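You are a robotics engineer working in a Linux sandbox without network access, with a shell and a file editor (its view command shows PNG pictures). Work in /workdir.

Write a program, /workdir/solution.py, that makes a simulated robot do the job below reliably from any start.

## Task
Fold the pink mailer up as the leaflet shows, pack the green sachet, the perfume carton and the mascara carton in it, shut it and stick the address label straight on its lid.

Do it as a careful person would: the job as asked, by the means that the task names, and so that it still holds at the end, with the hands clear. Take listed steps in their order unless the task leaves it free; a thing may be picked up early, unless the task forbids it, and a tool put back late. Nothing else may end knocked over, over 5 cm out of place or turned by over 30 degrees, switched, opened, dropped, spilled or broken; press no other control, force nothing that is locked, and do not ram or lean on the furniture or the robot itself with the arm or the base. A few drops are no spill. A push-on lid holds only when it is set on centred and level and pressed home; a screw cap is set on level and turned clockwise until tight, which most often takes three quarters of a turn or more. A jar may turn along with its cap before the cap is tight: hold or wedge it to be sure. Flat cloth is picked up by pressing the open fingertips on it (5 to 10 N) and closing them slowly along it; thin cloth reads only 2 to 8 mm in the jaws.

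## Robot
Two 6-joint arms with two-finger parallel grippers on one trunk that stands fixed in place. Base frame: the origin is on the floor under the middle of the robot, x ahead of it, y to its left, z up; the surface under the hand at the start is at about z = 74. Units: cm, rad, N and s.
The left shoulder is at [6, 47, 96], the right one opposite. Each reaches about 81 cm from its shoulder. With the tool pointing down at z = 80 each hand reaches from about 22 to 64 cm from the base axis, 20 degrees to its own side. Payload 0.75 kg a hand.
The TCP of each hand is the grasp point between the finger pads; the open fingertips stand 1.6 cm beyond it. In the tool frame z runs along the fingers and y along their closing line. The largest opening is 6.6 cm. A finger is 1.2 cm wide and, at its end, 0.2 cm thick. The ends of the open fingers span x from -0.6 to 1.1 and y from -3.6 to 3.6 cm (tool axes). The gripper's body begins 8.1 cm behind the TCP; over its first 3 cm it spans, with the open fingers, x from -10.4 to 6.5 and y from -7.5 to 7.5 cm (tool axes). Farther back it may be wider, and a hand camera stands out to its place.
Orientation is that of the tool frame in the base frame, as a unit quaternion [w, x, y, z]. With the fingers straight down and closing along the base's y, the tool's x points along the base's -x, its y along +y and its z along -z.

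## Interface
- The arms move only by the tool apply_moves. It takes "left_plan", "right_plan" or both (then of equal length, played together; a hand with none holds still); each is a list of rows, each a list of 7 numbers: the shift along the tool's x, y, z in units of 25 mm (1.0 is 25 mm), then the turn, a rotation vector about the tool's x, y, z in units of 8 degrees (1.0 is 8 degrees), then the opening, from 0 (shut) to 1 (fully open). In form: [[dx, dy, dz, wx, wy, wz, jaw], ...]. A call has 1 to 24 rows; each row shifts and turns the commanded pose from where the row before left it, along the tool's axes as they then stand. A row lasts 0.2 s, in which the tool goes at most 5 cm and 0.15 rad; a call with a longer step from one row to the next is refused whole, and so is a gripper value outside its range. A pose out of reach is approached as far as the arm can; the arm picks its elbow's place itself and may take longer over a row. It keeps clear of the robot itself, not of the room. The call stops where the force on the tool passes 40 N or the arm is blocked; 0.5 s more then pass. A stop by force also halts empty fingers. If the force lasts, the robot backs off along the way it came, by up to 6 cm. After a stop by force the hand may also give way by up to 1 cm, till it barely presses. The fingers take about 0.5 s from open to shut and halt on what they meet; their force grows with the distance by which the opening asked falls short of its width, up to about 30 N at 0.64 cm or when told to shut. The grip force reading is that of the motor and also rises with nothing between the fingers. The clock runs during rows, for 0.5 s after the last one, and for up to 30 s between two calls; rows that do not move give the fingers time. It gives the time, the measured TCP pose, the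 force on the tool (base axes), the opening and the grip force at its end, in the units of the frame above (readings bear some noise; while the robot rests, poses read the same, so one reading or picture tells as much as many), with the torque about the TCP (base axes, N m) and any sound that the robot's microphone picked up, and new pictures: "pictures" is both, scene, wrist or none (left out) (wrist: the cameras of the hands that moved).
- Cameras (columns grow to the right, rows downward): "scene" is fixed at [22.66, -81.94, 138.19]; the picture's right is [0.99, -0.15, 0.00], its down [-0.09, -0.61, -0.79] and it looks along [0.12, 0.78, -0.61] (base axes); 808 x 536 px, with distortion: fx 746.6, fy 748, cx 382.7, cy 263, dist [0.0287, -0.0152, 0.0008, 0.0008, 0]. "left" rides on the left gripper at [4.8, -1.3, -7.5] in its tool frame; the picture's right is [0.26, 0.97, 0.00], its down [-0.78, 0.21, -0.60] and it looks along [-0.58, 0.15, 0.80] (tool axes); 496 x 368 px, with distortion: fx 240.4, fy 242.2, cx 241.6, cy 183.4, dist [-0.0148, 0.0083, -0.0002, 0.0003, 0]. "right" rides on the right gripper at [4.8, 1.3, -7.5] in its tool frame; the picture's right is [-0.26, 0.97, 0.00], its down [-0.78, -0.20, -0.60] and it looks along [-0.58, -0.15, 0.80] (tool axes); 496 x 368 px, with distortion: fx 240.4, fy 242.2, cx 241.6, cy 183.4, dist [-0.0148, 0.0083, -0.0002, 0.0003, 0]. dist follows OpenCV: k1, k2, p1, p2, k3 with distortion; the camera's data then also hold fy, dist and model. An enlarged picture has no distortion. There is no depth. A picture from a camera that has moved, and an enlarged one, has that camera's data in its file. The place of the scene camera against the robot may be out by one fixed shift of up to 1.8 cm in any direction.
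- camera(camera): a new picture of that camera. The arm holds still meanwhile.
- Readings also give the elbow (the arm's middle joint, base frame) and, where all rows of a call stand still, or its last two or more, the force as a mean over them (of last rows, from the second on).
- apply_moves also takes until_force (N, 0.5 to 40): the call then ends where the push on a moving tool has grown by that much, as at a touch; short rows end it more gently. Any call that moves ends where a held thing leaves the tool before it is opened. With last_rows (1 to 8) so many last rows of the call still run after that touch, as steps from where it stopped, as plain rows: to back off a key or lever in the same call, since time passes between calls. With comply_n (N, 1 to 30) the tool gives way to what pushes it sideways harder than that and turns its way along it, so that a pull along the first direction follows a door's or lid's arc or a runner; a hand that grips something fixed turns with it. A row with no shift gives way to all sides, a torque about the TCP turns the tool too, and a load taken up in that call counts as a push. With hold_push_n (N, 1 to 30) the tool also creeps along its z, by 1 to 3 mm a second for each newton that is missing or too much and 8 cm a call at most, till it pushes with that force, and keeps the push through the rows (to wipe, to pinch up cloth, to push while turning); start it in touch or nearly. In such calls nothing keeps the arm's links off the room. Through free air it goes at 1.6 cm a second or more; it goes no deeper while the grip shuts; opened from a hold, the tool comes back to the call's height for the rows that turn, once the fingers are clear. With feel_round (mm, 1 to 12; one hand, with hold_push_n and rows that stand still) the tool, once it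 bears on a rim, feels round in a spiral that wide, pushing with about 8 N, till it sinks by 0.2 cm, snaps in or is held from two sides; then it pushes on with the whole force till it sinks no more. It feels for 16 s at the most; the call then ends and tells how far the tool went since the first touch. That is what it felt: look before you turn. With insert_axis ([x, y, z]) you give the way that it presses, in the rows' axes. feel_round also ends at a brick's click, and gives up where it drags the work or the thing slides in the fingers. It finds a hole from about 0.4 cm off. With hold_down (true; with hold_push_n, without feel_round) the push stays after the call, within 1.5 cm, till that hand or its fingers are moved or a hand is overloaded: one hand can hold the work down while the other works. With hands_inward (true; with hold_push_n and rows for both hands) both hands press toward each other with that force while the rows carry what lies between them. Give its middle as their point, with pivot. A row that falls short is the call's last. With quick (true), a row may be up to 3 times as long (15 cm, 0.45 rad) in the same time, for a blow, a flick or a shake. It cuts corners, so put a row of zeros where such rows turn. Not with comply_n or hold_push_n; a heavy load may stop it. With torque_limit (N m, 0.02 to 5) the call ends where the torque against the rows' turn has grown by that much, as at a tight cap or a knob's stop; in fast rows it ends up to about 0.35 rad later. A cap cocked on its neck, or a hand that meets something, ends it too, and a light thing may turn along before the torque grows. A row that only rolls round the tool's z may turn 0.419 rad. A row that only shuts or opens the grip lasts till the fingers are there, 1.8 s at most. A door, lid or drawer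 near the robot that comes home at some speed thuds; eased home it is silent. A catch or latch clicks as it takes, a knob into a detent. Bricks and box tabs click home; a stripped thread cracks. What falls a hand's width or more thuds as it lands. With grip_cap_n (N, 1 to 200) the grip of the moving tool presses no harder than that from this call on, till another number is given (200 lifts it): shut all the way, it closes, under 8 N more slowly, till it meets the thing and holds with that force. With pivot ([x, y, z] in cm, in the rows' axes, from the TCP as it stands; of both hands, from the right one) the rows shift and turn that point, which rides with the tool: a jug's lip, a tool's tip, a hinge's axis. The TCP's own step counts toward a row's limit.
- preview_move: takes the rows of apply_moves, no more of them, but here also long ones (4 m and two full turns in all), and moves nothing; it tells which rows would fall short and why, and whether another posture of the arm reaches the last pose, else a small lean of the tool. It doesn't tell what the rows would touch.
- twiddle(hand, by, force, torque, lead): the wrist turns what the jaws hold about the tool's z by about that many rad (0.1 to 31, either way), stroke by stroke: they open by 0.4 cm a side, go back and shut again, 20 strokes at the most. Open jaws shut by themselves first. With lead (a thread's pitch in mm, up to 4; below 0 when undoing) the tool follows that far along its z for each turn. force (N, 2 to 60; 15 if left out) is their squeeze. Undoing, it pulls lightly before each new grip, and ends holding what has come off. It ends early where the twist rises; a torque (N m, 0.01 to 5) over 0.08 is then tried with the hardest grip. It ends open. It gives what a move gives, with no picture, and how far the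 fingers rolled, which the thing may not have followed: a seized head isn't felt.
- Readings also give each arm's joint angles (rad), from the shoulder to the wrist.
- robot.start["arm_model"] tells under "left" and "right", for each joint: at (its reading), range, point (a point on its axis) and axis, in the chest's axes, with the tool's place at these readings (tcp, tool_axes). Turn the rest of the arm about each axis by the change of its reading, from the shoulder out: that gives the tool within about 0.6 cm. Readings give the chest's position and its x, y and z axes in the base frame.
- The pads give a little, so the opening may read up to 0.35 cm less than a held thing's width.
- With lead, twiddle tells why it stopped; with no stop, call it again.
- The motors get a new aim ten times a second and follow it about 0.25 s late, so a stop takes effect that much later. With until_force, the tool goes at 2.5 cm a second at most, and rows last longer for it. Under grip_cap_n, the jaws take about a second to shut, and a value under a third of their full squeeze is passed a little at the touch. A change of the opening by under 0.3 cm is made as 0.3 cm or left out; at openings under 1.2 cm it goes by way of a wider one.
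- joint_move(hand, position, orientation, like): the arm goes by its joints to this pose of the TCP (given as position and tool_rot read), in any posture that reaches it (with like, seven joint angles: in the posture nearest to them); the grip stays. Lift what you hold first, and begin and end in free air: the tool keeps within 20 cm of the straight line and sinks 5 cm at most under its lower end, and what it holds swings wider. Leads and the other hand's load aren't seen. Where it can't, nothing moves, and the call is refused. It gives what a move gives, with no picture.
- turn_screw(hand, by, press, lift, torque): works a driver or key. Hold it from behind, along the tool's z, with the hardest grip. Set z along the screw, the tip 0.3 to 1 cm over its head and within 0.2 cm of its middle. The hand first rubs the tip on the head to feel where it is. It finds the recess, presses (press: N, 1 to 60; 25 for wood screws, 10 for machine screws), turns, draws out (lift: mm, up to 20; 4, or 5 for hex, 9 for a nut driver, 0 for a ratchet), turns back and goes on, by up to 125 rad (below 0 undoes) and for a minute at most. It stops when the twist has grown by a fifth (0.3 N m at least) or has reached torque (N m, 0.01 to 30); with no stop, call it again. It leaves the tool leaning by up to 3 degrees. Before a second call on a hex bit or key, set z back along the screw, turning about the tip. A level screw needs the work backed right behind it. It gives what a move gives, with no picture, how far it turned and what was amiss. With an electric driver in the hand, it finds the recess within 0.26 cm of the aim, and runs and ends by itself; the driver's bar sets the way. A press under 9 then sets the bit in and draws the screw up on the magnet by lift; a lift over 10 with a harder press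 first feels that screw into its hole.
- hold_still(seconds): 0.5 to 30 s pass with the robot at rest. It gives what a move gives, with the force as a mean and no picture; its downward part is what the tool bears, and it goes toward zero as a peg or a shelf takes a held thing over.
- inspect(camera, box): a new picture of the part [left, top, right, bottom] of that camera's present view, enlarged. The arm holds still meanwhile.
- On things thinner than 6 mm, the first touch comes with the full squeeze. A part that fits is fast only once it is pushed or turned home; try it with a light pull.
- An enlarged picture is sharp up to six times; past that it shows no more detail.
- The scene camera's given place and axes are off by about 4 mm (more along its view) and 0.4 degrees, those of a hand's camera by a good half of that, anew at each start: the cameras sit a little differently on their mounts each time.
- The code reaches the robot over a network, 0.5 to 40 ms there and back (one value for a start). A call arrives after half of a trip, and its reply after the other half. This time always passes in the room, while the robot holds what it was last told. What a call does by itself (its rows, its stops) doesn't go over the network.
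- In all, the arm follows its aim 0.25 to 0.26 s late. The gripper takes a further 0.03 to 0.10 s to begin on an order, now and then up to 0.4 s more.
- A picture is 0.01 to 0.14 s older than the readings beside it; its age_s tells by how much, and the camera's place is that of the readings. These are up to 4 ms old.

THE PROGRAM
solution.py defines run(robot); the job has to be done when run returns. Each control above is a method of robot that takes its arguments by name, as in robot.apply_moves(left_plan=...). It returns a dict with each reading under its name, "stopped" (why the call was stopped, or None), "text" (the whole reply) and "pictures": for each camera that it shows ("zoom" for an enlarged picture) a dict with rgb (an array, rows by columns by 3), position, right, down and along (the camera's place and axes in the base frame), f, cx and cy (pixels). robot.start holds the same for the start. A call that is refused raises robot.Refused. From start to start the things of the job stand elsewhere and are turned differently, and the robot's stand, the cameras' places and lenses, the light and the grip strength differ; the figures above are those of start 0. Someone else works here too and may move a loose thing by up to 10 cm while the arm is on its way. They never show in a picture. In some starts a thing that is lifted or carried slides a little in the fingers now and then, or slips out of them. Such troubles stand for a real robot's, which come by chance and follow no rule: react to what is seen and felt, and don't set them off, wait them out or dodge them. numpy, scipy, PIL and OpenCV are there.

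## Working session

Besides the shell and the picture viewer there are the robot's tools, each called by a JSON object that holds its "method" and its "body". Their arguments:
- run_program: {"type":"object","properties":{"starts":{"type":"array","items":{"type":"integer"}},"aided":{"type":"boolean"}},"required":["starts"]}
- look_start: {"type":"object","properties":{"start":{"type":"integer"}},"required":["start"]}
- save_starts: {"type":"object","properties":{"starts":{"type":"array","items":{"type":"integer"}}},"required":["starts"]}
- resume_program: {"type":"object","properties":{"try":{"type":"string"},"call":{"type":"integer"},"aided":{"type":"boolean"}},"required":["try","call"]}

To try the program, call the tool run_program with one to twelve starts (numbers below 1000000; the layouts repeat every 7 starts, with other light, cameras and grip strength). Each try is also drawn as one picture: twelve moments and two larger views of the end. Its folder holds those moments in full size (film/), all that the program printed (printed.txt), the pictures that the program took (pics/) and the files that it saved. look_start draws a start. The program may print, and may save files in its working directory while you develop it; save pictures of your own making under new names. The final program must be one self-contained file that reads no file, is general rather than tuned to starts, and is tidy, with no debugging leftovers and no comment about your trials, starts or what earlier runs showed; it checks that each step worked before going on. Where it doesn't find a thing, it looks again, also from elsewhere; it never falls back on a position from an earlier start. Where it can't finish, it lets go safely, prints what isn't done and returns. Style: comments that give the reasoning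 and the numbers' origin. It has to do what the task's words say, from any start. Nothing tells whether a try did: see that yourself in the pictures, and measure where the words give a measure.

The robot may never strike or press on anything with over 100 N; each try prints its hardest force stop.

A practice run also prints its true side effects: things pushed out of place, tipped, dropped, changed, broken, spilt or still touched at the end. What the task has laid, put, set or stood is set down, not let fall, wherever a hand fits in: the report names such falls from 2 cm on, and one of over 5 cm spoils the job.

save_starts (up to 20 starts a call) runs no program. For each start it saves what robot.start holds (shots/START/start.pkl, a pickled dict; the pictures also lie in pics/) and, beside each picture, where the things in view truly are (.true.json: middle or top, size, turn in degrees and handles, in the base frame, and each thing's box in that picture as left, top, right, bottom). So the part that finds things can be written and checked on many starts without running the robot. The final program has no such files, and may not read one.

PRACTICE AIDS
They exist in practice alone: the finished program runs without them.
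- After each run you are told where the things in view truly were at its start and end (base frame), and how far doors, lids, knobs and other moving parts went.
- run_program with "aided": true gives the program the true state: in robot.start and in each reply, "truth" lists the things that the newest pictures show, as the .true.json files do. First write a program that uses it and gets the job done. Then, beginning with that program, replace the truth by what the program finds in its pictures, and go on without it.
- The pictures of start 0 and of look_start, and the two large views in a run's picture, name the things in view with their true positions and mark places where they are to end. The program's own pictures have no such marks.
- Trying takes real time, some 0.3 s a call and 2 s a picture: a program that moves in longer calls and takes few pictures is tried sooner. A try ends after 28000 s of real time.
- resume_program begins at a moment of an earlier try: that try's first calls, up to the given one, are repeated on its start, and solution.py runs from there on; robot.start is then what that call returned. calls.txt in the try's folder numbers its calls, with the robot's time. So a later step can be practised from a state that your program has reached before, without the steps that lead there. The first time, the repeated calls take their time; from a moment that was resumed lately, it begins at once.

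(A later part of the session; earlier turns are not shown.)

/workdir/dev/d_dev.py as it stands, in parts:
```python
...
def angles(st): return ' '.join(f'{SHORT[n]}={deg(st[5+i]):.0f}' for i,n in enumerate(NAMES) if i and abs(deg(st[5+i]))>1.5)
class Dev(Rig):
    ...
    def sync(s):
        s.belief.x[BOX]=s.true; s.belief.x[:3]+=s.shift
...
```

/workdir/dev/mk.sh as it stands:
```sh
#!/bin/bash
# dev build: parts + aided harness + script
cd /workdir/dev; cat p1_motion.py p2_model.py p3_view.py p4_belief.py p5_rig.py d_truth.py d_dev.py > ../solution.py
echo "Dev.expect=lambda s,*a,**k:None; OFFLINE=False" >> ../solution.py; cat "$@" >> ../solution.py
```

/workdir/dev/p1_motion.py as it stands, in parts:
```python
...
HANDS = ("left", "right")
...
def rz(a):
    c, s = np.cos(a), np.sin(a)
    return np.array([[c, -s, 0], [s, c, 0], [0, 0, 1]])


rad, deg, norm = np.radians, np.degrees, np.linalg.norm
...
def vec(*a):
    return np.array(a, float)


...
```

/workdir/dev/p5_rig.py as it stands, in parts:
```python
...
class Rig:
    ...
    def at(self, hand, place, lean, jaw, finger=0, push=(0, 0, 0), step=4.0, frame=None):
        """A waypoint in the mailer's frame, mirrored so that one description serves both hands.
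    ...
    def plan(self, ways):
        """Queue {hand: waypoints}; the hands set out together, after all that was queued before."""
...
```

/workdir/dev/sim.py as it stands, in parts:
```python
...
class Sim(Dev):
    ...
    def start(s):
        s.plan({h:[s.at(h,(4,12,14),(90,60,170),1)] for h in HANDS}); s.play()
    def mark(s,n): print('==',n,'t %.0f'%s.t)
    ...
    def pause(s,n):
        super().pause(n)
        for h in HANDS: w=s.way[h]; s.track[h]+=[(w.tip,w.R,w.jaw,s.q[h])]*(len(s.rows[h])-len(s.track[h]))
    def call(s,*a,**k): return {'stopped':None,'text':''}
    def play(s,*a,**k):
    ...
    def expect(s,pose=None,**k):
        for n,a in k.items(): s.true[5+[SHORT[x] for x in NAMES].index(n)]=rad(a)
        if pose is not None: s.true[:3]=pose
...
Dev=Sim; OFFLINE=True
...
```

View /workdir/dev/m.png

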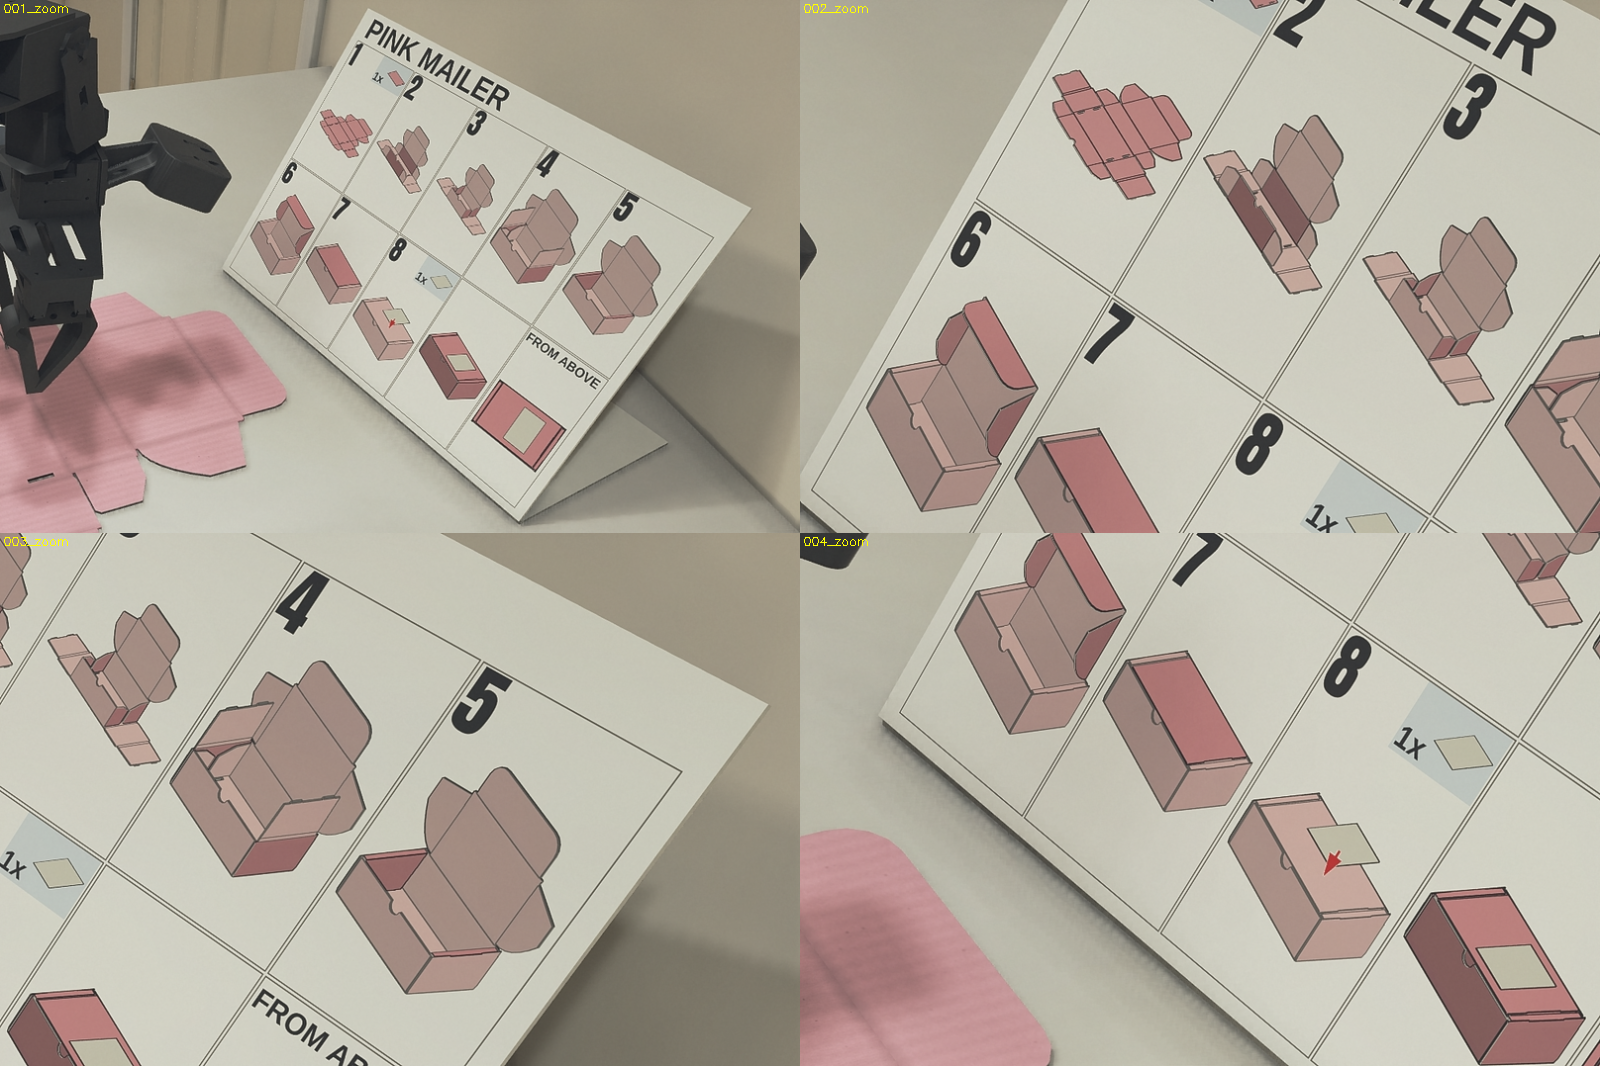

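```bash
cd /workdir/dev; cat > lib.py <<'EOF'
VAR=int(os.getcwd().split('start')[-1]) if 'start' in os.getcwd() else 2
def other(h): return HANDS[h=='left']
def press(b,h,place,lean,F=16,jaw=0):
    u,v=place
    return [b.at(h,(u,v,4),lean,jaw),b.at(h,(u,v,.7),lean,jaw,step=2),b.at(h,(u,v,.3),lean,jaw,push=(0,0,-F),step=1)]
def rise(b,h,dz,step=3):
    w=b.way[h]; return [w._replace(tip=w.tip+(0,0,min(dz,1)),push=np.zeros(3),step=1),w._replace(tip=w.tip+(0,0,dz),push=np.zeros(3),step=step)]
def both(b,*a,**k): return {h:[b.at(h,*a,**k)] for h in HANDS}
def drag(b,goal,span=8):
    lean=(90,25,90)
    b.plan(both(b,(2,span,4),lean,0))
    b.plan({h:press(b,h,(2,span),lean,10)[1:] for h in HANDS})
    x0=b.belief.x[:3].copy()
    for t in np.linspace(0,1,5)[1:]:
        x=x0+(goal-x0)*t; fr=vec(x[0],x[1],74),rz(x[2]); d=(goal-x0)[:2]
        b.plan(both(b,(2,span,.3),lean,0,push=(0,0,-10),step=1.2,frame=fr))
    b.pause(1); b.plan({h:rise(b,h,3) for h in HANDS}); b.expect(goal); b.play(); b.sync()
EOF
cat > e1.py <<'EOF'
def pry(b,u,hv,L,stages,W,F=5,step=.5):
    b.plan(both(b,(u,hv+L+1,4),W,1,1)); b.play(); b.sync()
    b.plan(both(b,(u,hv+L+1,.4),W,1,1,step=2))
    b.plan(both(b,(u,hv+L+.7,0),W,1,1,push=(0,0,-3),step=1))
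    b.plan(both(b,(u,hv+L,0),W,1,1,push=(0,-F,-3),step=.3)); b.pause(1); b.play('both')
    for aa in stages:
        for a in rad(aa): b.plan(both(b,(u,hv+L*np.cos(a),L*np.sin(a)),W,1,1,push=(0,-F*np.cos(a)**.5,-F*np.sin(a)),step=step))
        b.play()
    b.plan(both(b,(u,hv+L*np.cos(a)+1,L*np.sin(a)+1.5),W,1,1,step=1.5)); b.play('both'); b.sync()
def run(robot):
    b=Dev(robot); b.start(); b.mark('cal')
    drag(b,vec(37,2,0)); b.mark('dragged')
    F={2:5,9:8}[VAR]
    pry(b,8.5,8.98,5.24,((6,12,20),(30,40),(50,)),(90,20,90),F); b.mark('back ears')
    pry(b,-8.5,8.98,5.24,((6,12,20),(30,40),(50,)),(90,20,90),F); b.mark('front ears')
    b.plan(both(b,(0,16,8),(90,5,90),1,1))
    pry(b,0,16,6.33,((6,12,20),(30,40),(50,60),(70,)),(90,8,90),F); b.mark('sides')
EOF
cat lib.py e1.py > _s.py; python sim.py _s.py 37,-1.5,5; ./mk.sh _s.py
```

```text
start:24 rows 14 
== cal t 3
drag:17 rows 24 
== dragged t 9
pry:19 rows 2 
pry:22 rows 7 
pry:25 rows 6 
pry:25 rows 4 
pry:25 rows 2 
pry:26 rows 2 
== back ears t 16
pry:19 rows 5 
pry:22 rows 7 
pry:25 rows 6 
pry:25 rows 4 
pry:25 rows 2 
pry:26 rows 2 
== front ears t 24
pry:19 rows 6 
pry:22 rows 7 
pry:25 rows 6 
pry:25 rows 6 
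pry:25 rows 6 
pry:25 rows 3 
pry:26 rows 2 
== sides t 35
```

{"method": "run_program", "body": {"starts": [2,9], "aided": true}}

```text
start 2: the program ran to its end; ended at 40 s after 22 calls; force stops 0; side effects: none; picture: runs/017_start2/film.png
truly, at the start (base frame, cm): pink mailer middle [37.0, -1.5, 74.1], turned -85.0 degrees; green sachet middle [46.6, -34.2, 78.4], turned -90.0 degrees; pink mailer inside top [37.4, -1.5, 74.3], turned -85.0 degrees; perfume carton middle [39.1, -34.2, 77.2], turned -87.0 degrees; mascara carton middle [31.6, -34.2, 77.2], turned -81.0 degrees; address label middle [38.8, 37.5, 81.5], turned -105.0 degrees; pink mailer left outer wall middle [35.8, 10.9, 74.1], turned to -0.0 degrees (shut 90.0, open 0.0); pink mailer left front ear middle [27.3, 9.2, 74.1], turned to -0.0 degrees (shut 90.0, open 0.0); pink mailer front wall middle [28.2, -2.3, 74.1], turned to 0.0 degrees (shut 90.0, open 0.0); pink mailer left wall top middle [35.5, 14.4, 74.1], turned to 0.0 degrees (shut 90.0, open 0.0); pink mailer left back ear middle [44.6, 10.7, 74.1], turned to 0.0 degrees (shut 90.0, open 0.0); pink mailer back wall middle [45.7, -0.7, 74.1], turned to -0.0 degrees (shut 90.0, open 0.0); pink mailer left inner wall middle [35.2, 17.8, 74.1], turned to 0.0 degrees (shut 90.0, open 0.0); pink mailer right outer wall middle [38.1, -14.0, 74.1], turned to -0.0 degrees (shut 90.0, open 0.0); pink mailer right front ear middle [29.4, -13.7, 74.1], turned to -0.0 degrees (shut 90.0, open 0.0); pink mailer left lid wing middle [53.4, 10.5, 74.1], turned to 0.0 degrees (shut 90.0, open 0.0)
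truly, at the end (base frame, cm): pink mailer middle [36.7, 0.6, 74.2], turned -86.0 degrees; green sachet middle [46.6, -34.2, 78.4], turned -90.0 degrees; pink mailer inside top [37.1, 0.6, 74.3], turned -86.0 degrees; perfume carton middle [39.1, -34.2, 77.2], turned -87.0 degrees; mascara carton middle [31.6, -34.2, 77.2], turned -81.0 degrees; address label middle [38.8, 37.5, 81.5], turned -105.0 degrees; pink mailer right inner wall middle [38.2, -18.5, 75.4], turned to 25.3 degrees (shut 90.0, open 0.0); pink mailer left inner wall middle [35.2, 19.7, 75.5], turned to 25.1 degrees (shut 90.0, open 0.0); pink mailer right wall top middle [37.9, -15.4, 74.2], turned to -0.7 degrees (shut 90.0, open 0.0); pink mailer left wall top middle [35.4, 16.5, 74.2], turned to -0.7 degrees (shut 90.0, open 0.0); pink mailer right outer wall middle [37.6, -11.9, 74.2], turned to 0.0 degrees (shut 90.0, open 0.0); pink mailer left outer wall middle [35.7, 13.0, 74.2], turned to 0.3 degrees (shut 90.0, open 0.0); pink mailer left back ear middle [44.4, 12.4, 75.3], turned to 27.6 degrees (shut 90.0, open 0.0); pink mailer right back ear middle [46.2, -9.9, 75.4], turned to 30.6 degrees (shut 90.0, open 0.0); pink mailer right front ear middle [28.9, -11.4, 75.1], turned to 23.0 degrees (shut 90.0, open 0.0); pink mailer left front ear middle [27.2, 11.2, 75.2], turned to 23.5 degrees (shut 90.0, open 0.0)
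truly, parts that move: pink mailer left outer wall turns from 90 (shut) to 0 (open) degrees: -0 at the start, -0.1 to 0.3 on the way, 0.3 at the end; pink mailer left front ear turns from 90 (shut) to 0 (open) degrees: -0 at the start, -0.1 to 55.4 on the way, 23.5 at the end; pink mailer front wall turns from 90 (shut) to 0 (open) degrees: 0 at the start, 0 to 0.1 on the way, -0 at the end; pink mailer left wall top turns from 90 (shut) to 0 (open) degrees: 0 at the start, -0.7 to 12.5 on the way, -0.7 at the end; pink mailer left back ear turns from 90 (shut) to 0 (open) degrees: 0 at the start, -0.1 to 61.8 on the way, 27.6 at the end; pink mailer back wall turns from 90 (shut) to 0 (open) degrees: -0 at the start, -0.1 to -0 on the way, -0 at the end; pink mailer left inner wall turns from 90 (shut) to 0 (open) degrees: 0 at the start, 0 to 29.5 on the way, 25.1 at the end; pink mailer right outer wall turns from 90 (shut) to 0 (open) degrees: -0 at the start, -0.1 to -0 on the way, 0 at the end
6 -1 w6.6; r 4.0 13.0 16.0 F -7 4 -0 w6.6;  | 37.0 -1.5 5.1
2 6.4 l 3.9 11.9 14.2 F 2 -1 2 w6.6; r 3.9 12.0 13.9 F 1 -2 2 w6.6;  | 37.0 -1.5 5.1
shift [0.43 0.42 0.01]
== mark cal call 2 t 6.4
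3 11.9 l 2.4 11.1 3.1 F 4 -2 -5 w0.0; r 1.3 4.9 3.3 F 3 -1 -4 w0.0;  | 37.0 0.6 4.5
== mark dragged call 3 t 11.9
4 13.1 l 8.4 12.1 5.3 F -6 5 1 w6.6; r 8.5 12.3 5.0 F -7 5 1 w6.5;  | 37.0 0.6 4.5
5 15.2 l 7.8 10.8 1.1 F -7 17 9 w6.6; r 8.6 11.6 1.0 F -7 18 8 w6.6;  | 36.9 0.1 4.8
6 16.9 l 7.9 10.8 2.4 F -3 13 -2 w6.6; r 8.6 11.2 2.4 F 1 12 -2 w6.6; Lbe=15 Rbe=15 | 36.9 0.3 4.7
7 18.3 l 8.0 9.3 5.0 F -2 10 3 w6.6; r 8.6 9.7 4.9 F -3 10 5 w6.6; Lbe=47 Rbe=47 | 37.0 0.4 4.5
8 19.3 l 8.0 8.2 5.9 F -2 5 2 w6.6; r 8.4 8.2 5.9 F -0 5 4 w6.6; Lbe=62 Rbe=68 | 36.9 0.4 4.4
9 20.4 l 8.3 10.2 6.6 F 6 -5 -2 w6.6; r 8.4 10.4 6.3 F 8 -5 -3 w6.5; Lbe=28 Rbe=31 | 36.7 0.5 4.2
== mark back ears call 9 t 20.4
10 21.9 l -8.5 11.8 5.5 F 3 -5 -3 w6.6; r -8.4 12.2 5.3 F 5 -2 -3 w6.5; Lbe=28 Rbe=31 | 36.7 0.5 4.2
11 24.1 l -8.8 11.1 1.2 F -3 17 7 w6.6; r -8.8 11.2 1.1 F -3 15 6 w6.6; Lbe=28 Rbe=31 | 36.7 0.5 4.3
12 25.8 l -8.7 11.0 2.8 F -1 12 -4 w6.6; r -8.7 10.8 2.8 F -1 11 -3 w6.6; Lfe=19 Lbe=28 Rfe=19 Rbe=31 | 36.7 0.6 4.2
13 27.1 l -8.7 9.8 4.9 F -2 11 2 w6.6; r -8.7 9.8 4.6 F -2 9 2 w6.6; Lfe=44 Lbe=28 Rfe=42 Rbe=31 | 36.7 0.6 4.2
14 28.1 l -8.7 8.9 5.6 F -1 8 3 w6.6; r -8.7 8.9 5.4 F -1 6 3 w6.6; Lfe=55 Lbe=28 Rfe=55 Rbe=31 | 36.7 0.6 4.2
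15 29.2 l -8.5 10.2 6.9 F 3 -5 -4 w6.6; r -8.5 10.4 6.7 F 4 -4 -2 w6.5; Lfe=24 Lbe=28 Rfe=23 Rbe=31 | 36.7 0.6 4.2
== mark front ears call 15 t 29.2
16 30.9 l -0.1 19.9 4.6 F 5 -4 -2 w6.6; r -0.1 20.1 4.6 F 5 -4 -3 w6.5; Lfe=24 Lbe=28 Rfe=23 Rbe=31 | 36.7 0.6 4.2
17 33.0 l -0.4 19.0 0.5 F -5 17 8 w6.6; r -0.5 19.2 0.3 F -7 16 8 w6.6; Lfe=24 Lbe=28 Rfe=23 Rbe=31 | 36.7 0.5 4.2
18 34.8 l -0.5 18.9 2.4 F -1 14 -2 w6.6; r -0.3 18.8 2.4 F -1 14 -1 w6.6; Lt=9 Li=10 Lfe=24 Lbe=28 Rt=9 Ri=10 Rfe=23 Rbe=31 | 36.7 0.6 4.6
19 36.5 l -0.4 17.7 4.7 F -4 13 4 w6.6; r -0.3 17.5 4.8 F -3 12 3 w6.6; Lt=12 Li=30 Lfe=24 Lbe=28 Rt=13 Ri=31 Rfe=23 Rbe=31 | 36.7 0.6 4.6
20 38.2 l -0.8 14.6 6.7 F -4 5 0 w6.6; r -1.0 14.2 6.5 F -5 4 -0 w6.5; Li=25 Lfe=24 Lbe=28 Ri=25 Rfe=23 Rbe=31 | 36.7 0.6 4.5
21 39.4 l -0.9 14.1 6.4 F -4 6 1 w6.6; r -1.0 13.8 6.4 F -5 4 1 w6.5; Li=25 Lfe=24 Lbe=28 Ri=25 Rfe=23 Rbe=31 | 36.7 0.6 4.5
22 40.5 l -0.2 15.8 8.0 F 4 -6 -3 w6.6; r -0.1 16.0 7.8 F 6 -4 -2 w6.5; Li=25 Lfe=24 Lbe=28 Ri=25 Rfe=23 Rbe=31 | 36.7 0.6 4.5
== mark sides call 22 t 40.5

start 9: the program ran to its end; ended at 41 s after 22 calls; force stops 0; side effects: none; picture: runs/017_start9/film.png
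truly, at the start (base frame, cm): pink mailer middle [37.0, -1.5, 74.1], turned -85.0 degrees; green sachet middle [46.6, -34.2, 78.4], turned -90.0 degrees; pink mailer inside top [37.4, -1.5, 74.3], turned -85.0 degrees; perfume carton middle [39.1, -34.2, 77.2], turned -87.0 degrees; mascara carton middle [31.6, -34.2, 77.2], turned -81.0 degrees; address label middle [38.8, 37.5, 81.5], turned -105.0 degrees; pink mailer left outer wall middle [35.8, 10.9, 74.1], turned to -0.0 degrees (shut 90.0, open 0.0); pink mailer left front ear middle [27.3, 9.2, 74.1], turned to -0.0 degrees (shut 90.0, open 0.0); pink mailer left wall top middle [35.5, 14.4, 74.1], turned to 0.0 degrees (shut 90.0, open 0.0); pink mailer front wall middle [28.2, -2.3, 74.1], turned to 0.0 degrees (shut 90.0, open 0.0); pink mailer left back ear middle [44.6, 10.7, 74.1], turned to 0.0 degrees (shut 90.0, open 0.0); pink mailer right inner wall middle [38.7, -20.9, 74.1], turned to 0.0 degrees (shut 90.0, open 0.0); pink mailer right wall top middle [38.4, -17.4, 74.1], turned to 0.0 degrees (shut 90.0, open 0.0); pink mailer back wall middle [45.7, -0.7, 74.1], turned to -0.0 degrees (shut 90.0, open 0.0); pink mailer left inner wall middle [35.2, 17.8, 74.1], turned to 0.0 degrees (shut 90.0, open 0.0); pink mailer right outer wall middle [38.1, -14.0, 74.1], turned to -0.0 degrees (shut 90.0, open 0.0)
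truly, at the end (base frame, cm): pink mailer middle [35.3, 4.0, 76.9], turned -89.0 degrees; green sachet middle [46.6, -34.2, 78.4], turned -90.0 degrees; pink mailer inside top [35.7, 4.0, 77.1], turned -89.0 degrees; perfume carton middle [39.1, -34.2, 77.2], turned -87.0 degrees; mascara carton middle [31.6, -34.2, 77.2], turned -81.0 degrees; address label middle [38.8, 37.5, 81.5], turned -105.0 degrees; pink mailer left outer wall middle [35.1, 15.8, 76.8], turned to -43.0 degrees (shut 90.0, open 0.0); pink mailer right inner wall middle [35.7, -15.0, 75.7], turned to 0.8 degrees (shut 90.0, open 0.0); pink mailer left wall top middle [35.1, 18.8, 75.1], turned to 19.1 degrees (shut 90.0, open 0.0); pink mailer left back ear middle [43.7, 15.5, 78.8], turned to -6.4 degrees (shut 90.0, open 0.0); pink mailer right wall top middle [35.7, -11.7, 74.5], turned to 28.3 degrees (shut 90.0, open 0.0); pink mailer left inner wall middle [35.1, 22.2, 74.6], turned to 7.1 degrees (shut 90.0, open 0.0); pink mailer right outer wall middle [35.6, -8.3, 74.8], turned to 1.7 degrees (shut 90.0, open 0.0); pink mailer left front ear middle [26.4, 15.2, 78.7], turned to -0.1 degrees (shut 90.0, open 0.0); pink mailer right back ear middle [44.3, -7.1, 74.9], turned to -4.7 degrees (shut 90.0, open 0.0); pink mailer right front ear middle [26.9, -7.5, 74.7], turned to 1.1 degrees (shut 90.0, open 0.0)
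truly, parts that move: pink mailer left outer wall turns from 90 (shut) to 0 (open) degrees: -0 at the start, -109.1 to -0 on the way, -43 at the end; pink mailer left front ear turns from 90 (shut) to 0 (open) degrees: -0 at the start, -0.1 to -0 on the way, -0.1 at the end; pink mailer left wall top turns from 90 (shut) to 0 (open) degrees: 0 at the start, -0.1 to 34.1 on the way, 19.1 at the end; pink mailer front wall turns from 90 (shut) to 0 (open) degrees: 0 at the start, 0 to 0.3 on the way, 0.3 at the end; pink mailer left back ear turns from 90 (shut) to 0 (open) degrees: 0 at the start, -24.6 to 0 on the way, -6.4 at the end; pink mailer right inner wall turns from 90 (shut) to 0 (open) degrees: 0 at the start, 0 to 14.3 on the way, 0.8 at the end; pink mailer right wall top turns from 90 (shut) to 0 (open) degrees: 0 at the start, 0 to 63.6 on the way, 28.3 at the end; pink mailer back wall turns from 90 (shut) to 0 (open) degrees: -0 at the start, -1.7 to -0 on the way, -1.4 at the end
mark cal call 2 t 6.0
3 11.6 l 2.2 11.0 3.4 F 5 -5 -3 w0.0; r 1.1 4.7 3.3 F 3 -2 -3 w0.0;  | 36.9 0.6 4.5
== mark dragged call 3 t 11.6
4 12.8 l 8.3 12.2 5.3 F -7 5 1 w6.6; r 8.3 12.3 5.2 F -7 3 2 w6.6;  | 36.9 0.6 4.6
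5 14.9 l 7.9 10.8 1.2 F -6 23 7 w6.6; r 8.3 10.7 1.1 F -7 21 7 w6.6; Lbe=-25 Rbe=-26 | 36.7 0.6 4.7 z76.4 t0
6 16.7 l 7.7 10.9 2.0 F -2 18 -4 w6.6; r 8.1 10.6 2.2 F -0 17 -5 w6.6; Lbe=-23 Rbe=-28 | 36.6 0.7 5.0 z77.8 t3
7 18.0 l 8.0 10.8 3.0 F -1 16 -6 w6.6; r 8.5 10.7 3.3 F -1 17 -4 w6.6; Lbe=-21 Rbe=-27 | 36.9 0.6 5.0 z78.7 t3
8 18.9 l 8.2 10.7 3.4 F -0 18 -7 w6.6; r 8.7 10.8 3.8 F -1 18 -4 w6.6; Lbe=-19 Rbe=-27 | 37.1 0.6 5.0 z79.1 t3
9 20.1 l 8.4 10.7 6.4 F 6 -4 -3 w6.6; r 8.7 11.2 6.3 F 9 -2 -3 w6.6; Lbe=-16 Rbe=-17 | 37.1 0.4 4.0 z78.9 t16
== mark back ears call 9 t 20.1
10 21.7 l -8.6 11.9 5.6 F 4 -5 -3 w6.6; r -8.4 12.0 5.2 F 5 -3 -3 w6.6; Lbe=-3 Rbe=-3 | 36.3 0.6 4.0 z74.3 t1
11 23.8 l -9.3 9.6 1.9 F -2 4 3 w6.6; r -9.7 9.1 1.6 F -3 4 3 w6.6; Lbe=-3 Rbe=-4 | 36.1 1.9 0.0 z74.4 t1
12 25.6 l -9.5 9.2 3.7 F -0 1 -4 w6.6; r -9.7 8.8 3.5 F -0 0 -4 w6.6; Lbe=-3 Rbe=-4 | 36.1 1.9 0.0 z74.4 t1
13 26.9 l -9.4 8.8 4.9 F 1 1 -5 w6.6; r -9.9 8.3 4.8 F 0 1 -3 w6.6; Lbe=-3 Rbe=-4 | 36.1 1.9 0.0 z74.4 t1
14 27.8 l -9.5 8.4 5.4 F -1 1 -5 w6.6; r -9.8 7.9 5.2 F -0 1 -5 w6.6; Lbe=-3 Rbe=-4 | 36.1 1.9 0.0 z74.4 t1
15 28.9 l -8.6 10.3 6.9 F 3 -6 -3 w6.6; r -8.6 10.5 6.7 F 3 -4 -4 w6.6; Lbe=-3 Rbe=-4 | 36.1 1.9 0.0 z74.4 t1
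== mark front ears call 15 t 28.9
16 30.7 l 0.1 19.9 4.7 F 6 -5 -3 w6.6; r 0.1 20.1 4.3 F 5 -4 -3 w6.6; Lbe=-3 Rbe=-4 | 36.1 1.9 0.0 z74.4 t1
17 32.8 l -0.6 18.4 0.5 F -4 13 3 w6.6; r -0.2 18.9 0.4 F -2 13 1 w6.6; Lo=-37 Lt=12 Li=12 Lbe=-6 Ro=-3 Rt=3 Ri=3 Rbe=-8 | 35.9 2.1 1.0 z77.1 t7
18 34.6 l -1.2 16.3 3.1 F -1 5 -3 w6.5; r -1.6 16.3 2.7 F 1 5 -6 w6.6; B=-2 Lo=-92 Lt=34 Li=14 Lbe=-6 Rt=4 Ri=4 Rbe=-8 | 35.0 4.2 -1.0 z81.4 t15
19 36.5 l -1.4 15.4 4.9 F -1 5 -4 w6.5; r -1.5 15.6 4.4 F 0 5 -5 w6.6; B=-2 Lo=-104 Lt=21 Li=8 Lbe=-6 Ro=15 Rt=19 Ri=14 Rbe=-8 | 34.9 4.0 0.0 z81.4 t27
20 38.3 l -1.4 14.4 5.9 F -2 4 -3 w6.5; r -1.5 14.3 5.7 F -1 5 -1 w6.6; B=-2 Lo=-108 Lt=18 Li=7 Lbe=-6 Ro=11 Rt=53 Ri=14 Rbe=-3 | 34.9 3.2 0.0 z81.8 t31
21 39.4 l -1.1 13.8 6.5 F -4 7 0 w6.5; r -1.3 13.9 5.9 F -4 7 2 w6.6; Lo=-109 Lt=18 Li=7 Lbe=-6 Ro=9 Rt=64 Ri=14 Rbe=-2 | 35.1 2.7 0.0 z82.1 t33
22 40.5 l 0.0 16.0 8.1 F 6 -5 -3 w6.6; r 0.2 16.3 7.8 F 5 -5 -3 w6.6; Lo=-43 Lt=19 Li=7 Lbe=-6 Ro=2 Rt=28 Rbe=-5 | 35.3 4.0 1.0 z76.9 t10
== mark sides call 22 t 40.5
```

```bash
cd /workdir/dev
cat > e2.py <<'EOF'
def arc(b,u,hv,r,a,lean,off=.25,jaw=1,step=1.0):
    a=rad(a); return both(b,(u,hv+r*np.cos(a)+off*np.sin(a),.15+r*np.sin(a)-off*np.cos(a)),lean,jaw,1,step=step)
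def run(robot):
    b=Dev(robot); u,hv,r=8.3,8.98,3.8
    W=(90,45,90)
    b.plan(both(b,(u,hv+8,7),W,1,1)); b.plan(both(b,(u,hv+6.5,1),W,1,1)); b.play('both'); b.sync()
    b.plan(arc(b,u,hv,r,15,W))
    for top,hold,back in((90,0,30),(90,8,30),(120,0,35),(120,8,40),(150,0,50),(170,0,50),(170,5,50)):
        lean=lambda a:(90,np.interp(a,(60,150),(45,15)),90)
        for a in np.linspace(back,top,int((top-back)/15)+1): b.plan(arc(b,u,hv,r,a,lean(a)))
        b.play()
        if hold: b.call('hold_still',seconds=hold); print('held',angles(b.true))
        for a in np.linspace(top,back,4)[1:]: b.plan(arc(b,u,hv,r,a,lean(a),step=3))
        b.play('both' if top==170 else None)
    b.call('hold_still',seconds=10); print('rest',angles(b.true))
EOF
cat lib.py e2.py > _s.py; python sim.py _s.py 37,0.6,4; ./mk.sh _s.py
```

```text
run:23 rows 10 
run:28 rows 10 
run:31 rows 3 
run:28 rows 7 
held 
run:31 rows 3 
run:28 rows 11 
run:31 rows 5 
run:28 rows 11 
held 
run:31 rows 5 
run:28 rows 13 [l rail-other -1.2@12] [l fin-other -0.4@12] [l cube-other 0.8@12]
run:31 rows 6 [l rail-other -0.2@0] [l fin-other 0.0@0]
run:28 rows 16 [l fin-other -0.4@12] [l rail-other -1.4@15] [l cube-other 0.0@15] [l motor-other 0.2@15]
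run:31 rows 5 [l rail-other 0.1@0] [l fin-other 0.3@0]
run:28 rows 16 [l fin-other -0.4@12] [l rail-other -1.4@15] [l cube-other 0.0@15] [l motor-other 0.2@15]
held 
run:31 rows 5 [l rail-other 0.1@0] [l fin-other 0.3@0]
rest 
```

{"method": "resume_program", "body": {"try": "017_start2", "call": 15, "aided": true}}

```text
start 2: the program ran to its end; ended at 95 s after 19 calls; force stops 0; side effects: none; picture: runs/018_start2/film.png
truly, at the start (base frame, cm): pink mailer middle [37.0, -1.5, 74.1], turned -85.0 degrees; green sachet middle [46.6, -34.2, 78.4], turned -90.0 degrees; pink mailer inside top [37.4, -1.5, 74.3], turned -85.0 degrees; perfume carton middle [39.1, -34.2, 77.2], turned -87.0 degrees; mascara carton middle [31.6, -34.2, 77.2], turned -81.0 degrees; address label middle [38.8, 37.5, 81.5], turned -105.0 degrees; pink mailer left outer wall middle [35.8, 10.9, 74.1], turned to -0.0 degrees (shut 90.0, open 0.0); pink mailer left front ear middle [27.3, 9.2, 74.1], turned to -0.0 degrees (shut 90.0, open 0.0); pink mailer front wall middle [28.2, -2.3, 74.1], turned to 0.0 degrees (shut 90.0, open 0.0); pink mailer left wall top middle [35.5, 14.4, 74.1], turned to 0.0 degrees (shut 90.0, open 0.0); pink mailer left back ear middle [44.6, 10.7, 74.1], turned to 0.0 degrees (shut 90.0, open 0.0); pink mailer back wall middle [45.7, -0.7, 74.1], turned to -0.0 degrees (shut 90.0, open 0.0); pink mailer left inner wall middle [35.2, 17.8, 74.1], turned to 0.0 degrees (shut 90.0, open 0.0); pink mailer right outer wall middle [38.1, -14.0, 74.1], turned to -0.0 degrees (shut 90.0, open 0.0); pink mailer right front ear middle [29.4, -13.7, 74.1], turned to -0.0 degrees (shut 90.0, open 0.0); pink mailer left lid wing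 middle [53.4, 10.5, 74.1], turned to 0.0 degrees (shut 90.0, open 0.0)
truly, at the end (base frame, cm): pink mailer middle [32.6, 1.0, 74.2], turned -78.0 degrees; green sachet middle [46.6, -34.2, 78.4], turned -90.0 degrees; pink mailer inside top [33.0, 1.1, 74.3], turned -78.0 degrees; perfume carton middle [39.1, -34.2, 77.2], turned -87.0 degrees; mascara carton middle [31.6, -34.2, 77.2], turned -81.0 degrees; address label middle [38.8, 37.5, 81.5], turned -105.0 degrees; pink mailer right back ear middle [43.0, -6.1, 76.7], turned to 85.5 degrees (shut 90.0, open 0.0); pink mailer left back ear middle [38.9, 12.8, 76.4], turned to 62.5 degrees (shut 90.0, open 0.0); pink mailer left lid wing middle [47.5, 15.0, 74.2], turned to 0.3 degrees (shut 90.0, open 0.0); pink mailer right lid wing middle [51.9, -5.6, 74.2], turned to -0.1 degrees (shut 90.0, open 0.0); pink mailer lid middle [49.7, 4.7, 74.2], turned to -0.0 degrees (shut 90.0, open 0.0); pink mailer back wall middle [41.2, 2.9, 74.2], turned to -0.1 degrees (shut 90.0, open 0.0); pink mailer right outer wall middle [35.2, -11.2, 74.2], turned to -0.1 degrees (shut 90.0, open 0.0); pink mailer right wall top middle [35.9, -14.6, 74.2], turned to 0.5 degrees (shut 90.0, open 0.0); pink mailer right inner wall middle [36.7, -18.0, 74.2], turned to 0.4 degrees (shut 90.0, open 0.0); pink mailer tuck flap middle [57.7, 6.4, 74.2], turned to 0.0 degrees (shut 90.0, open 0.0)
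truly, parts that move: pink mailer left outer wall turns from 90 (shut) to 0 (open) degrees: -0 at the start, -0 to 0.5 on the way, 0 at the end; pink mailer left front ear turns from 90 (shut) to 0 (open) degrees: -0 at the start, -0.1 to 55.4 on the way, 23.5 at the end; pink mailer front wall turns from 90 (shut) to 0 (open) degrees: 0 at the start, 0 to 0.1 on the way, -0 at the end; pink mailer left wall top turns from 90 (shut) to 0 (open) degrees: 0 at the start, 0 to 0.2 on the way, 0.2 at the end; pink mailer left back ear turns from 90 (shut) to 0 (open) degrees: 0 at the start, -0.1 to 103 on the way, 62.5 at the end; pink mailer back wall turns from 90 (shut) to 0 (open) degrees: -0 at the start, -0.1 to -0 on the way, -0.1 at the end; pink mailer left inner wall turns from 90 (shut) to 0 (open) degrees: 0 at the start, 0 to 0.1 on the way, 0.1 at the end; pink mailer right outer wall turns from 90 (shut) to 0 (open) degrees: -0 at the start, -0.1 to 1.2 on the way, -0.1 at the end
resume 0.05 front ears
16 31.3 l 8.2 12.8 3.5 F -5 3 2 w6.6; r 8.3 13.0 3.5 F -6 1 3 w6.5; Lfe=24 Lbe=28 Rfe=23 Rbe=31 | 36.7 0.6 4.2
17 33.9 l 8.3 6.6 5.9 F -5 7 0 w6.6; r 8.5 6.8 5.7 F -7 7 1 w6.6; Lfe=24 Lbe=67 Rfe=23 Rbe=103 | 37.0 -0.7 5.0 z74.5 t2
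18 35.0 l 8.0 9.8 4.4 F 2 -1 2 w6.6; r 8.2 10.0 4.1 F 2 0 2 w6.5; Lfe=24 Lbe=32 Rfe=23 Rbe=52 | 36.9 -0.5 5.2
19 36.9 l 8.3 6.7 6.0 F -6 6 1 w6.6; r 8.4 6.8 5.7 F -6 5 1 w6.6; Lfe=24 Lbe=68 Rfe=23 Rbe=106 | 37.0 -1.0 4.9
held Lfe=24 Lbe=69 Rfe=23 Rbe=107
21 46.5 l 8.1 9.8 4.4 F 1 -1 2 w6.6; r 8.2 10.0 4.1 F 2 -1 2 w6.5; Lfe=24 Lbe=39 Rfe=23 Rbe=61 | 36.9 -1.0 5.1
22 49.3 l 8.4 4.5 5.1 F -8 8 2 w6.6; r 8.5 4.6 4.8 F -7 7 2 w6.6; Lfe=24 Lbe=96 Rfe=23 Rbe=131 | 37.1 -1.0 5.5
23 50.8 l 8.1 9.7 4.6 F 1 -0 2 w6.6; r 8.2 9.9 4.4 F 1 -0 1 w6.5; Lfe=24 Lbe=46 Rfe=23 Rbe=68 | 36.9 -1.2 5.0
24 53.6 l 8.3 4.4 5.1 F -6 8 2 w6.6; r 8.5 4.7 4.8 F -7 8 2 w6.6; Lfe=24 Lbe=102 Rfe=23 Rbe=126 | 36.9 -0.6 5.5
held Lfe=24 Lbe=103 Rfe=23 Rbe=128
26 63.6 l 8.1 9.6 4.9 F 1 -1 2 w6.6; r 8.4 9.8 4.8 F 1 -1 3 w6.5; Lfe=24 Lbe=60 Rfe=23 Rbe=72 | 36.8 -0.8 5.0
27 66.7 l 10.2 4.8 2.9 F -6 19 4 w6.6; r 10.3 5.4 2.4 F -12 20 2 w6.6; Lfe=24 Lbe=98 Rfe=23 Rbe=133 | 37.3 -0.5 4.9
28 68.5 l 8.1 9.2 5.1 F 6 -3 -4 w6.6; r 8.3 9.4 4.8 F 7 -4 -4 w6.5; Lfe=24 Lbe=62 Rfe=23 Rbe=76 | 35.6 -1.4 5.2
29 72.2 l 10.8 4.7 1.6 F -9 23 5 w6.6; r 10.9 5.6 1.2 F -12 23 2 w6.5; Lfe=24 Lbe=77 Rfe=23 Rbe=168 | 36.4 -1.3 5.7
30 73.9 l 8.1 9.2 5.2 F 6 -5 -4 w6.6; r 8.2 9.4 4.8 F 8 -4 -4 w6.6; Lfe=24 Lbe=63 Rfe=23 Rbe=86 | 34.3 -2.6 6.9
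31 77.7 l 10.5 4.8 1.3 F -8 23 2 w6.6; r 10.9 5.6 1.0 F -12 22 1 w6.5; Lfe=24 Lbe=63 Rfe=23 Rbe=86 | 34.0 -0.2 12.1
held Lfe=24 Lbe=63 Rfe=23 Rbe=86
33 84.9 l 8.2 9.2 5.3 F 6 -4 -4 w6.6; r 8.2 9.5 4.8 F 7 -4 -4 w6.5; Lfe=24 Lbe=63 Rfe=23 Rbe=86 | 32.6 1.0 12.0
rest Lfe=24 Lbe=63 Rfe=23 Rbe=86
```

```bash
cd /workdir/dev
cat > e3.py <<'EOF'
def wall_at(b,h,e,s,v,a,lean,jaw=1,off=.3,**k):
    a=rad(a); return b.at(h,(e*(5.66+s*np.cos(a)+off*np.sin(a)),v,.15+s*np.sin(a)-off*np.cos(a)),lean,jaw,1,**k)
def run(robot):
    b=Dev(robot); h='left'; o=other(h); b.expect(Lfe=24,Rfe=23,Lbe=28,Rbe=31)
    W=(90,55,90); s=3.6; u=-5.66-s
    b.plan({h:[b.at(h,(u,17,5),W,1,1)],o:[b.at(o,(3,3,6),(90,35,90),0)]}); b.play('both'); b.sync()
    b.plan({h:[b.at(h,(u,15.5,.6),W,1,1,step=2),b.at(h,(u,13,.25),W,1,1,step=1.5),b.at(h,(u,9.9,.05),W,1,1,step=1.)],o:press(b,o,(3,3),(90,35,90),14)[1:]}); b.play()
    lean=lambda a:(np.interp(a,(50,100),(90,70)),np.interp(a,(60,100,140),(55,40,25)),90)
    def go(aa,**k):
        for a in aa: b.plan({h:[wall_at(b,h,-1,np.interp(a,(0,60),(s,4.4)),np.interp(a,(10,40),(9.8,7.3)),a,lean(a),off=np.interp(a,(0,90,170),(.15,.65,.2)),step=1,**k)]})
    for aa in((10,20,30),(45,60),(75,90),(100,110),(120,135),(150,160),(170,)):
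        go(aa); b.expect(F=aa[-1]); b.play('both' if aa[-1] in(30,110,170) else None)
    b.mark('over')
    for a in (140,110,85,70): b.plan({h:[wall_at(b,h,-1,4.4,7.3,a,lean(max(a,100)),off=.7,step=3)]})
    b.expect(F=85); b.play('both')
    go((100,120,140,155,170)); b.expect(F=170); b.play()
    b.call('hold_still',seconds=25); print('held',angles(b.true))
    for a in (140,110,85,70): b.plan({h:[wall_at(b,h,-1,4.4,7.3,a,lean(max(a,100)),off=.7,step=3)]})
    b.expect(F=85); b.play('both'); b.mark('front')
EOF
cat lib.py e3.py > _s.py; python sim.py _s.py 37,0.6,4; ./mk.sh _s.py
```

```text
run:23 rows 9 [l qdot -1.4@6]
run:24 rows 9 [l fin-table 0.7@8] [l fin-Lfe -0.2@8]
run:29 rows 5 [l fin-F 0.7@4] [l fin-Lfe -0.6@4]
run:29 rows 4 [l fin-F 0.0@3] [l fin-Lfe -0.6@3]
run:29 rows 4 [l q5 0.7@3] [l fin-F -0.1@3] [l fin-Lfe 0.1@3]
run:29 rows 3 [l q5 0.4@2] [l qdot -4.4@2] [l fin-F 0.2@2] [l fin-Lfe 0.2@2] [r cube-F 0.6@2] [r cube-Rfe 0.8@2]
run:29 rows 3 [l q5 0.7@0] [l fin-Lfe 0.8@2]
run:29 rows 3 
run:29 rows 1 
== over t 13
run:32 rows 5 [l q5 0.4@4] [l qdot -1.6@2]
run:33 rows 11 [l q5 0.4@0] [l qdot -0.6@4]
held F=170 Lfe=24 Lbe=28 Rfe=23 Rbe=31
run:36 rows 5 [l q5 0.4@4] [l qdot -1.6@2]
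== front t 18
```

```bash
cd /workdir/dev; sed -i 's/lean=lambda a:(np.interp(a,(50,100),(90,70)),np.interp(a,(60,100,140),(55,40,25)),90)/lean=lambda a:(np.interp(a,(60,120),(90,70)),np.interp(a,(20,60,100),(55,35,15)),np.interp(a,(60,120),(90,110)))/; s/np.interp(a,(10,40),(9.8,7.3))/np.interp(a,(10,50),(9.8,6.8))/; s/4.4,7.3,a/4.4,6.8,a/' e3.py; sed -i 's/b.plan({h:\[b.at(h,(u,17,5),W,1,1)\]/b.plan({h:[b.at(h,(0,14,10),(95,55,90),1),b.at(h,(u,17,5),W,1,1)]/' e3.py; cat lib.py e3.py > _s.py; python sim.py _s.py 37,0.6,4; ./mk.sh _s.py
```

```text
run:23 rows 11 [l qdot 0.4@6]
run:24 rows 9 [l fin-table 0.7@8] [l fin-Lfe -0.2@8]
run:29 rows 4 [l fin-Lfe -0.7@3]
run:29 rows 4 [l qdot 0.4@3] [l fin-F -0.5@3] [l fin-Lfe -0.5@3]
run:29 rows 4 [l fin-F -0.4@3] [l fin-Lfe -0.2@3]
run:29 rows 4 [l fin-F 0.3@3] [l fin-Lfe 0.6@3] [r cube-F 0.6@3] [r cube-Rfe 0.8@3]
run:29 rows 4 
run:29 rows 3 
run:29 rows 1 
== over t 13
run:32 rows 4 [l fin-F 0.6@3]
run:33 rows 12 
held F=170 Lfe=24 Lbe=28 Rfe=23 Rbe=31
run:36 rows 4 [l fin-F 0.6@3]
== front t 19
```

{"method": "resume_program", "body": {"try": "017_start2", "call": 15, "aided": true}}

```text
start 2: the program ran to its end; ended at 75 s after 13 calls; force stops 0; side effects: swap box is still touched; picture: runs/019_start2/film.png
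truly, at the start (base frame, cm): pink mailer middle [37.0, -1.5, 74.1], turned -85.0 degrees; green sachet middle [46.6, -34.2, 78.4], turned -90.0 degrees; pink mailer inside top [37.4, -1.5, 74.3], turned -85.0 degrees; perfume carton middle [39.1, -34.2, 77.2], turned -87.0 degrees; mascara carton middle [31.6, -34.2, 77.2], turned -81.0 degrees; address label middle [38.8, 37.5, 81.5], turned -105.0 degrees; pink mailer left outer wall middle [35.8, 10.9, 74.1], turned to -0.0 degrees (shut 90.0, open 0.0); pink mailer left front ear middle [27.3, 9.2, 74.1], turned to -0.0 degrees (shut 90.0, open 0.0); pink mailer front wall middle [28.2, -2.3, 74.1], turned to 0.0 degrees (shut 90.0, open 0.0); pink mailer left wall top middle [35.5, 14.4, 74.1], turned to 0.0 degrees (shut 90.0, open 0.0); pink mailer left back ear middle [44.6, 10.7, 74.1], turned to 0.0 degrees (shut 90.0, open 0.0); pink mailer back wall middle [45.7, -0.7, 74.1], turned to -0.0 degrees (shut 90.0, open 0.0); pink mailer left inner wall middle [35.2, 17.8, 74.1], turned to 0.0 degrees (shut 90.0, open 0.0); pink mailer right outer wall middle [38.1, -14.0, 74.1], turned to -0.0 degrees (shut 90.0, open 0.0); pink mailer right front ear middle [29.4, -13.7, 74.1], turned to -0.0 degrees (shut 90.0, open 0.0); pink mailer left lid wing middle [53.4, 10.5, 74.1], turned to 0.0 degrees (shut 90.0, open 0.0)
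truly, at the end (base frame, cm): pink mailer middle [36.7, 0.4, 74.1], turned -84.0 degrees; green sachet middle [46.6, -34.2, 78.4], turned -90.0 degrees; pink mailer inside top [37.1, 0.4, 74.3], turned -84.0 degrees; perfume carton middle [39.1, -34.2, 77.2], turned -87.0 degrees; mascara carton middle [31.6, -34.2, 77.2], turned -81.0 degrees; address label middle [38.8, 37.5, 81.5], turned -105.0 degrees; pink mailer back wall middle [45.5, 1.2, 74.1], turned to 0.0 degrees (shut 90.0, open 0.0); pink mailer left front ear middle [27.1, 9.6, 76.4], turned to 62.9 degrees (shut 90.0, open 0.0); pink mailer front wall middle [28.0, -0.5, 74.2], turned to 1.0 degrees (shut 90.0, open 0.0); pink mailer right back ear middle [46.5, -9.9, 75.4], turned to 30.6 degrees (shut 90.0, open 0.0); pink mailer right outer wall middle [38.0, -12.1, 74.2], turned to 0.1 degrees (shut 90.0, open 0.0); pink mailer left outer wall middle [35.5, 12.8, 74.2], turned to 0.2 degrees (shut 90.0, open 0.0); pink mailer right wall top middle [38.3, -15.5, 74.2], turned to -0.0 degrees (shut 90.0, open 0.0); pink mailer right front ear middle [29.2, -11.7, 75.2], turned to 23.0 degrees (shut 90.0, open 0.0); pink mailer left wall top middle [35.1, 16.3, 74.2], turned to -0.0 degrees (shut 90.0, open 0.0); pink mailer lid middle [54.1, 2.1, 74.2], turned to -0.0 degrees (shut 90.0, open 0.0)
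truly, parts that move: pink mailer left outer wall turns from 90 (shut) to 0 (open) degrees: -0 at the start, -0 to 0.2 on the way, 0.2 at the end; pink mailer left front ear turns from 90 (shut) to 0 (open) degrees: -0 at the start, -0 to 118.4 on the way, 62.9 at the end; pink mailer front wall turns from 90 (shut) to 0 (open) degrees: 0 at the start, 0 to 5.9 on the way, 1 at the end; pink mailer left wall top turns from 90 (shut) to 0 (open) degrees: 0 at the start, 0 to 0 on the way, -0 at the end; pink mailer left back ear turns from 90 (shut) to 0 (open) degrees: 0 at the start, 0 to 27.7 on the way, 27.6 at the end; pink mailer back wall turns from 90 (shut) to 0 (open) degrees: -0 at the start, -0 to -0 on the way, 0 at the end; pink mailer left inner wall turns from 90 (shut) to 0 (open) degrees: 0 at the start, 0 to 0 on the way, -0 at the end; pink mailer right outer wall turns from 90 (shut) to 0 (open) degrees: -0 at the start, -0 to 0.1 on the way, 0.1 at the end
resume 0.05 front ears
16 31.5 l -9.3 14.9 8.2 F 4 -2 -5 w6.6; r 3.0 3.1 5.9 F -6 3 2 w0.0; Lfe=24 Lbe=28 Rfe=23 Rbe=31 | 36.7 0.6 4.3
17 33.9 l -9.0 7.9 2.9 F -1 6 2 w6.6; r 3.0 3.3 0.3 F -3 1 20 w0.0; Lfe=28 Lbe=28 Rfe=23 Rbe=31 | 36.7 0.5 4.2
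18 35.4 l -9.3 6.9 3.6 F 0 6 -9 w6.6; F=6 Lfe=76 Lbe=28 Rfe=23 Rbe=31 | 36.7 0.4 5.2
19 36.7 l -8.3 4.2 5.7 F 0 1 -4 w6.6; Lfe=118 Lbe=28 Rfe=23 Rbe=31 | 36.7 0.4 5.5
20 38.0 l -5.3 3.9 5.8 F -4 7 1 w6.6; Lfe=116 Lbe=28 Rfe=23 Rbe=31 | 36.7 0.4 5.5
21 39.5 l -2.8 4.1 5.5 F -4 7 2 w6.6; Lfe=63 Lbe=28 Rfe=23 Rbe=31 | 36.7 0.4 5.5
22 40.9 l -0.7 4.3 4.5 F -5 5 2 w6.6; Lfe=63 Lbe=28 Rfe=23 Rbe=31 | 36.7 0.4 5.5
23 42.2 l 0.5 4.2 2.9 F -5 6 3 w6.6; Lfe=63 Lbe=28 Rfe=23 Rbe=31 | 36.7 0.4 5.5
24 43.1 l 0.7 4.2 2.1 F -4 6 3 w6.6; Lfe=63 Lbe=28 Rfe=23 Rbe=31 | 36.7 0.4 5.5
== mark over call 24 t 43.1
25 44.7 l -6.3 4.0 5.0 F 5 -6 -3 w6.6; Lfe=63 Lbe=28 Rfe=23 Rbe=31 | 36.7 0.4 5.5
26 47.6 l 0.7 4.1 2.1 F -5 5 2 w6.6; Lfe=63 Lbe=28 Rfe=23 Rbe=31 | 36.7 0.4 5.5
held Lfe=63 Lbe=28 Rfe=23 Rbe=31
28 74.6 l -6.2 4.0 4.9 F 4 -7 -2 w6.6; Lfe=63 Lbe=28 Rfe=23 Rbe=31 | 36.7 0.4 5.7
== mark front call 28 t 74.6
```

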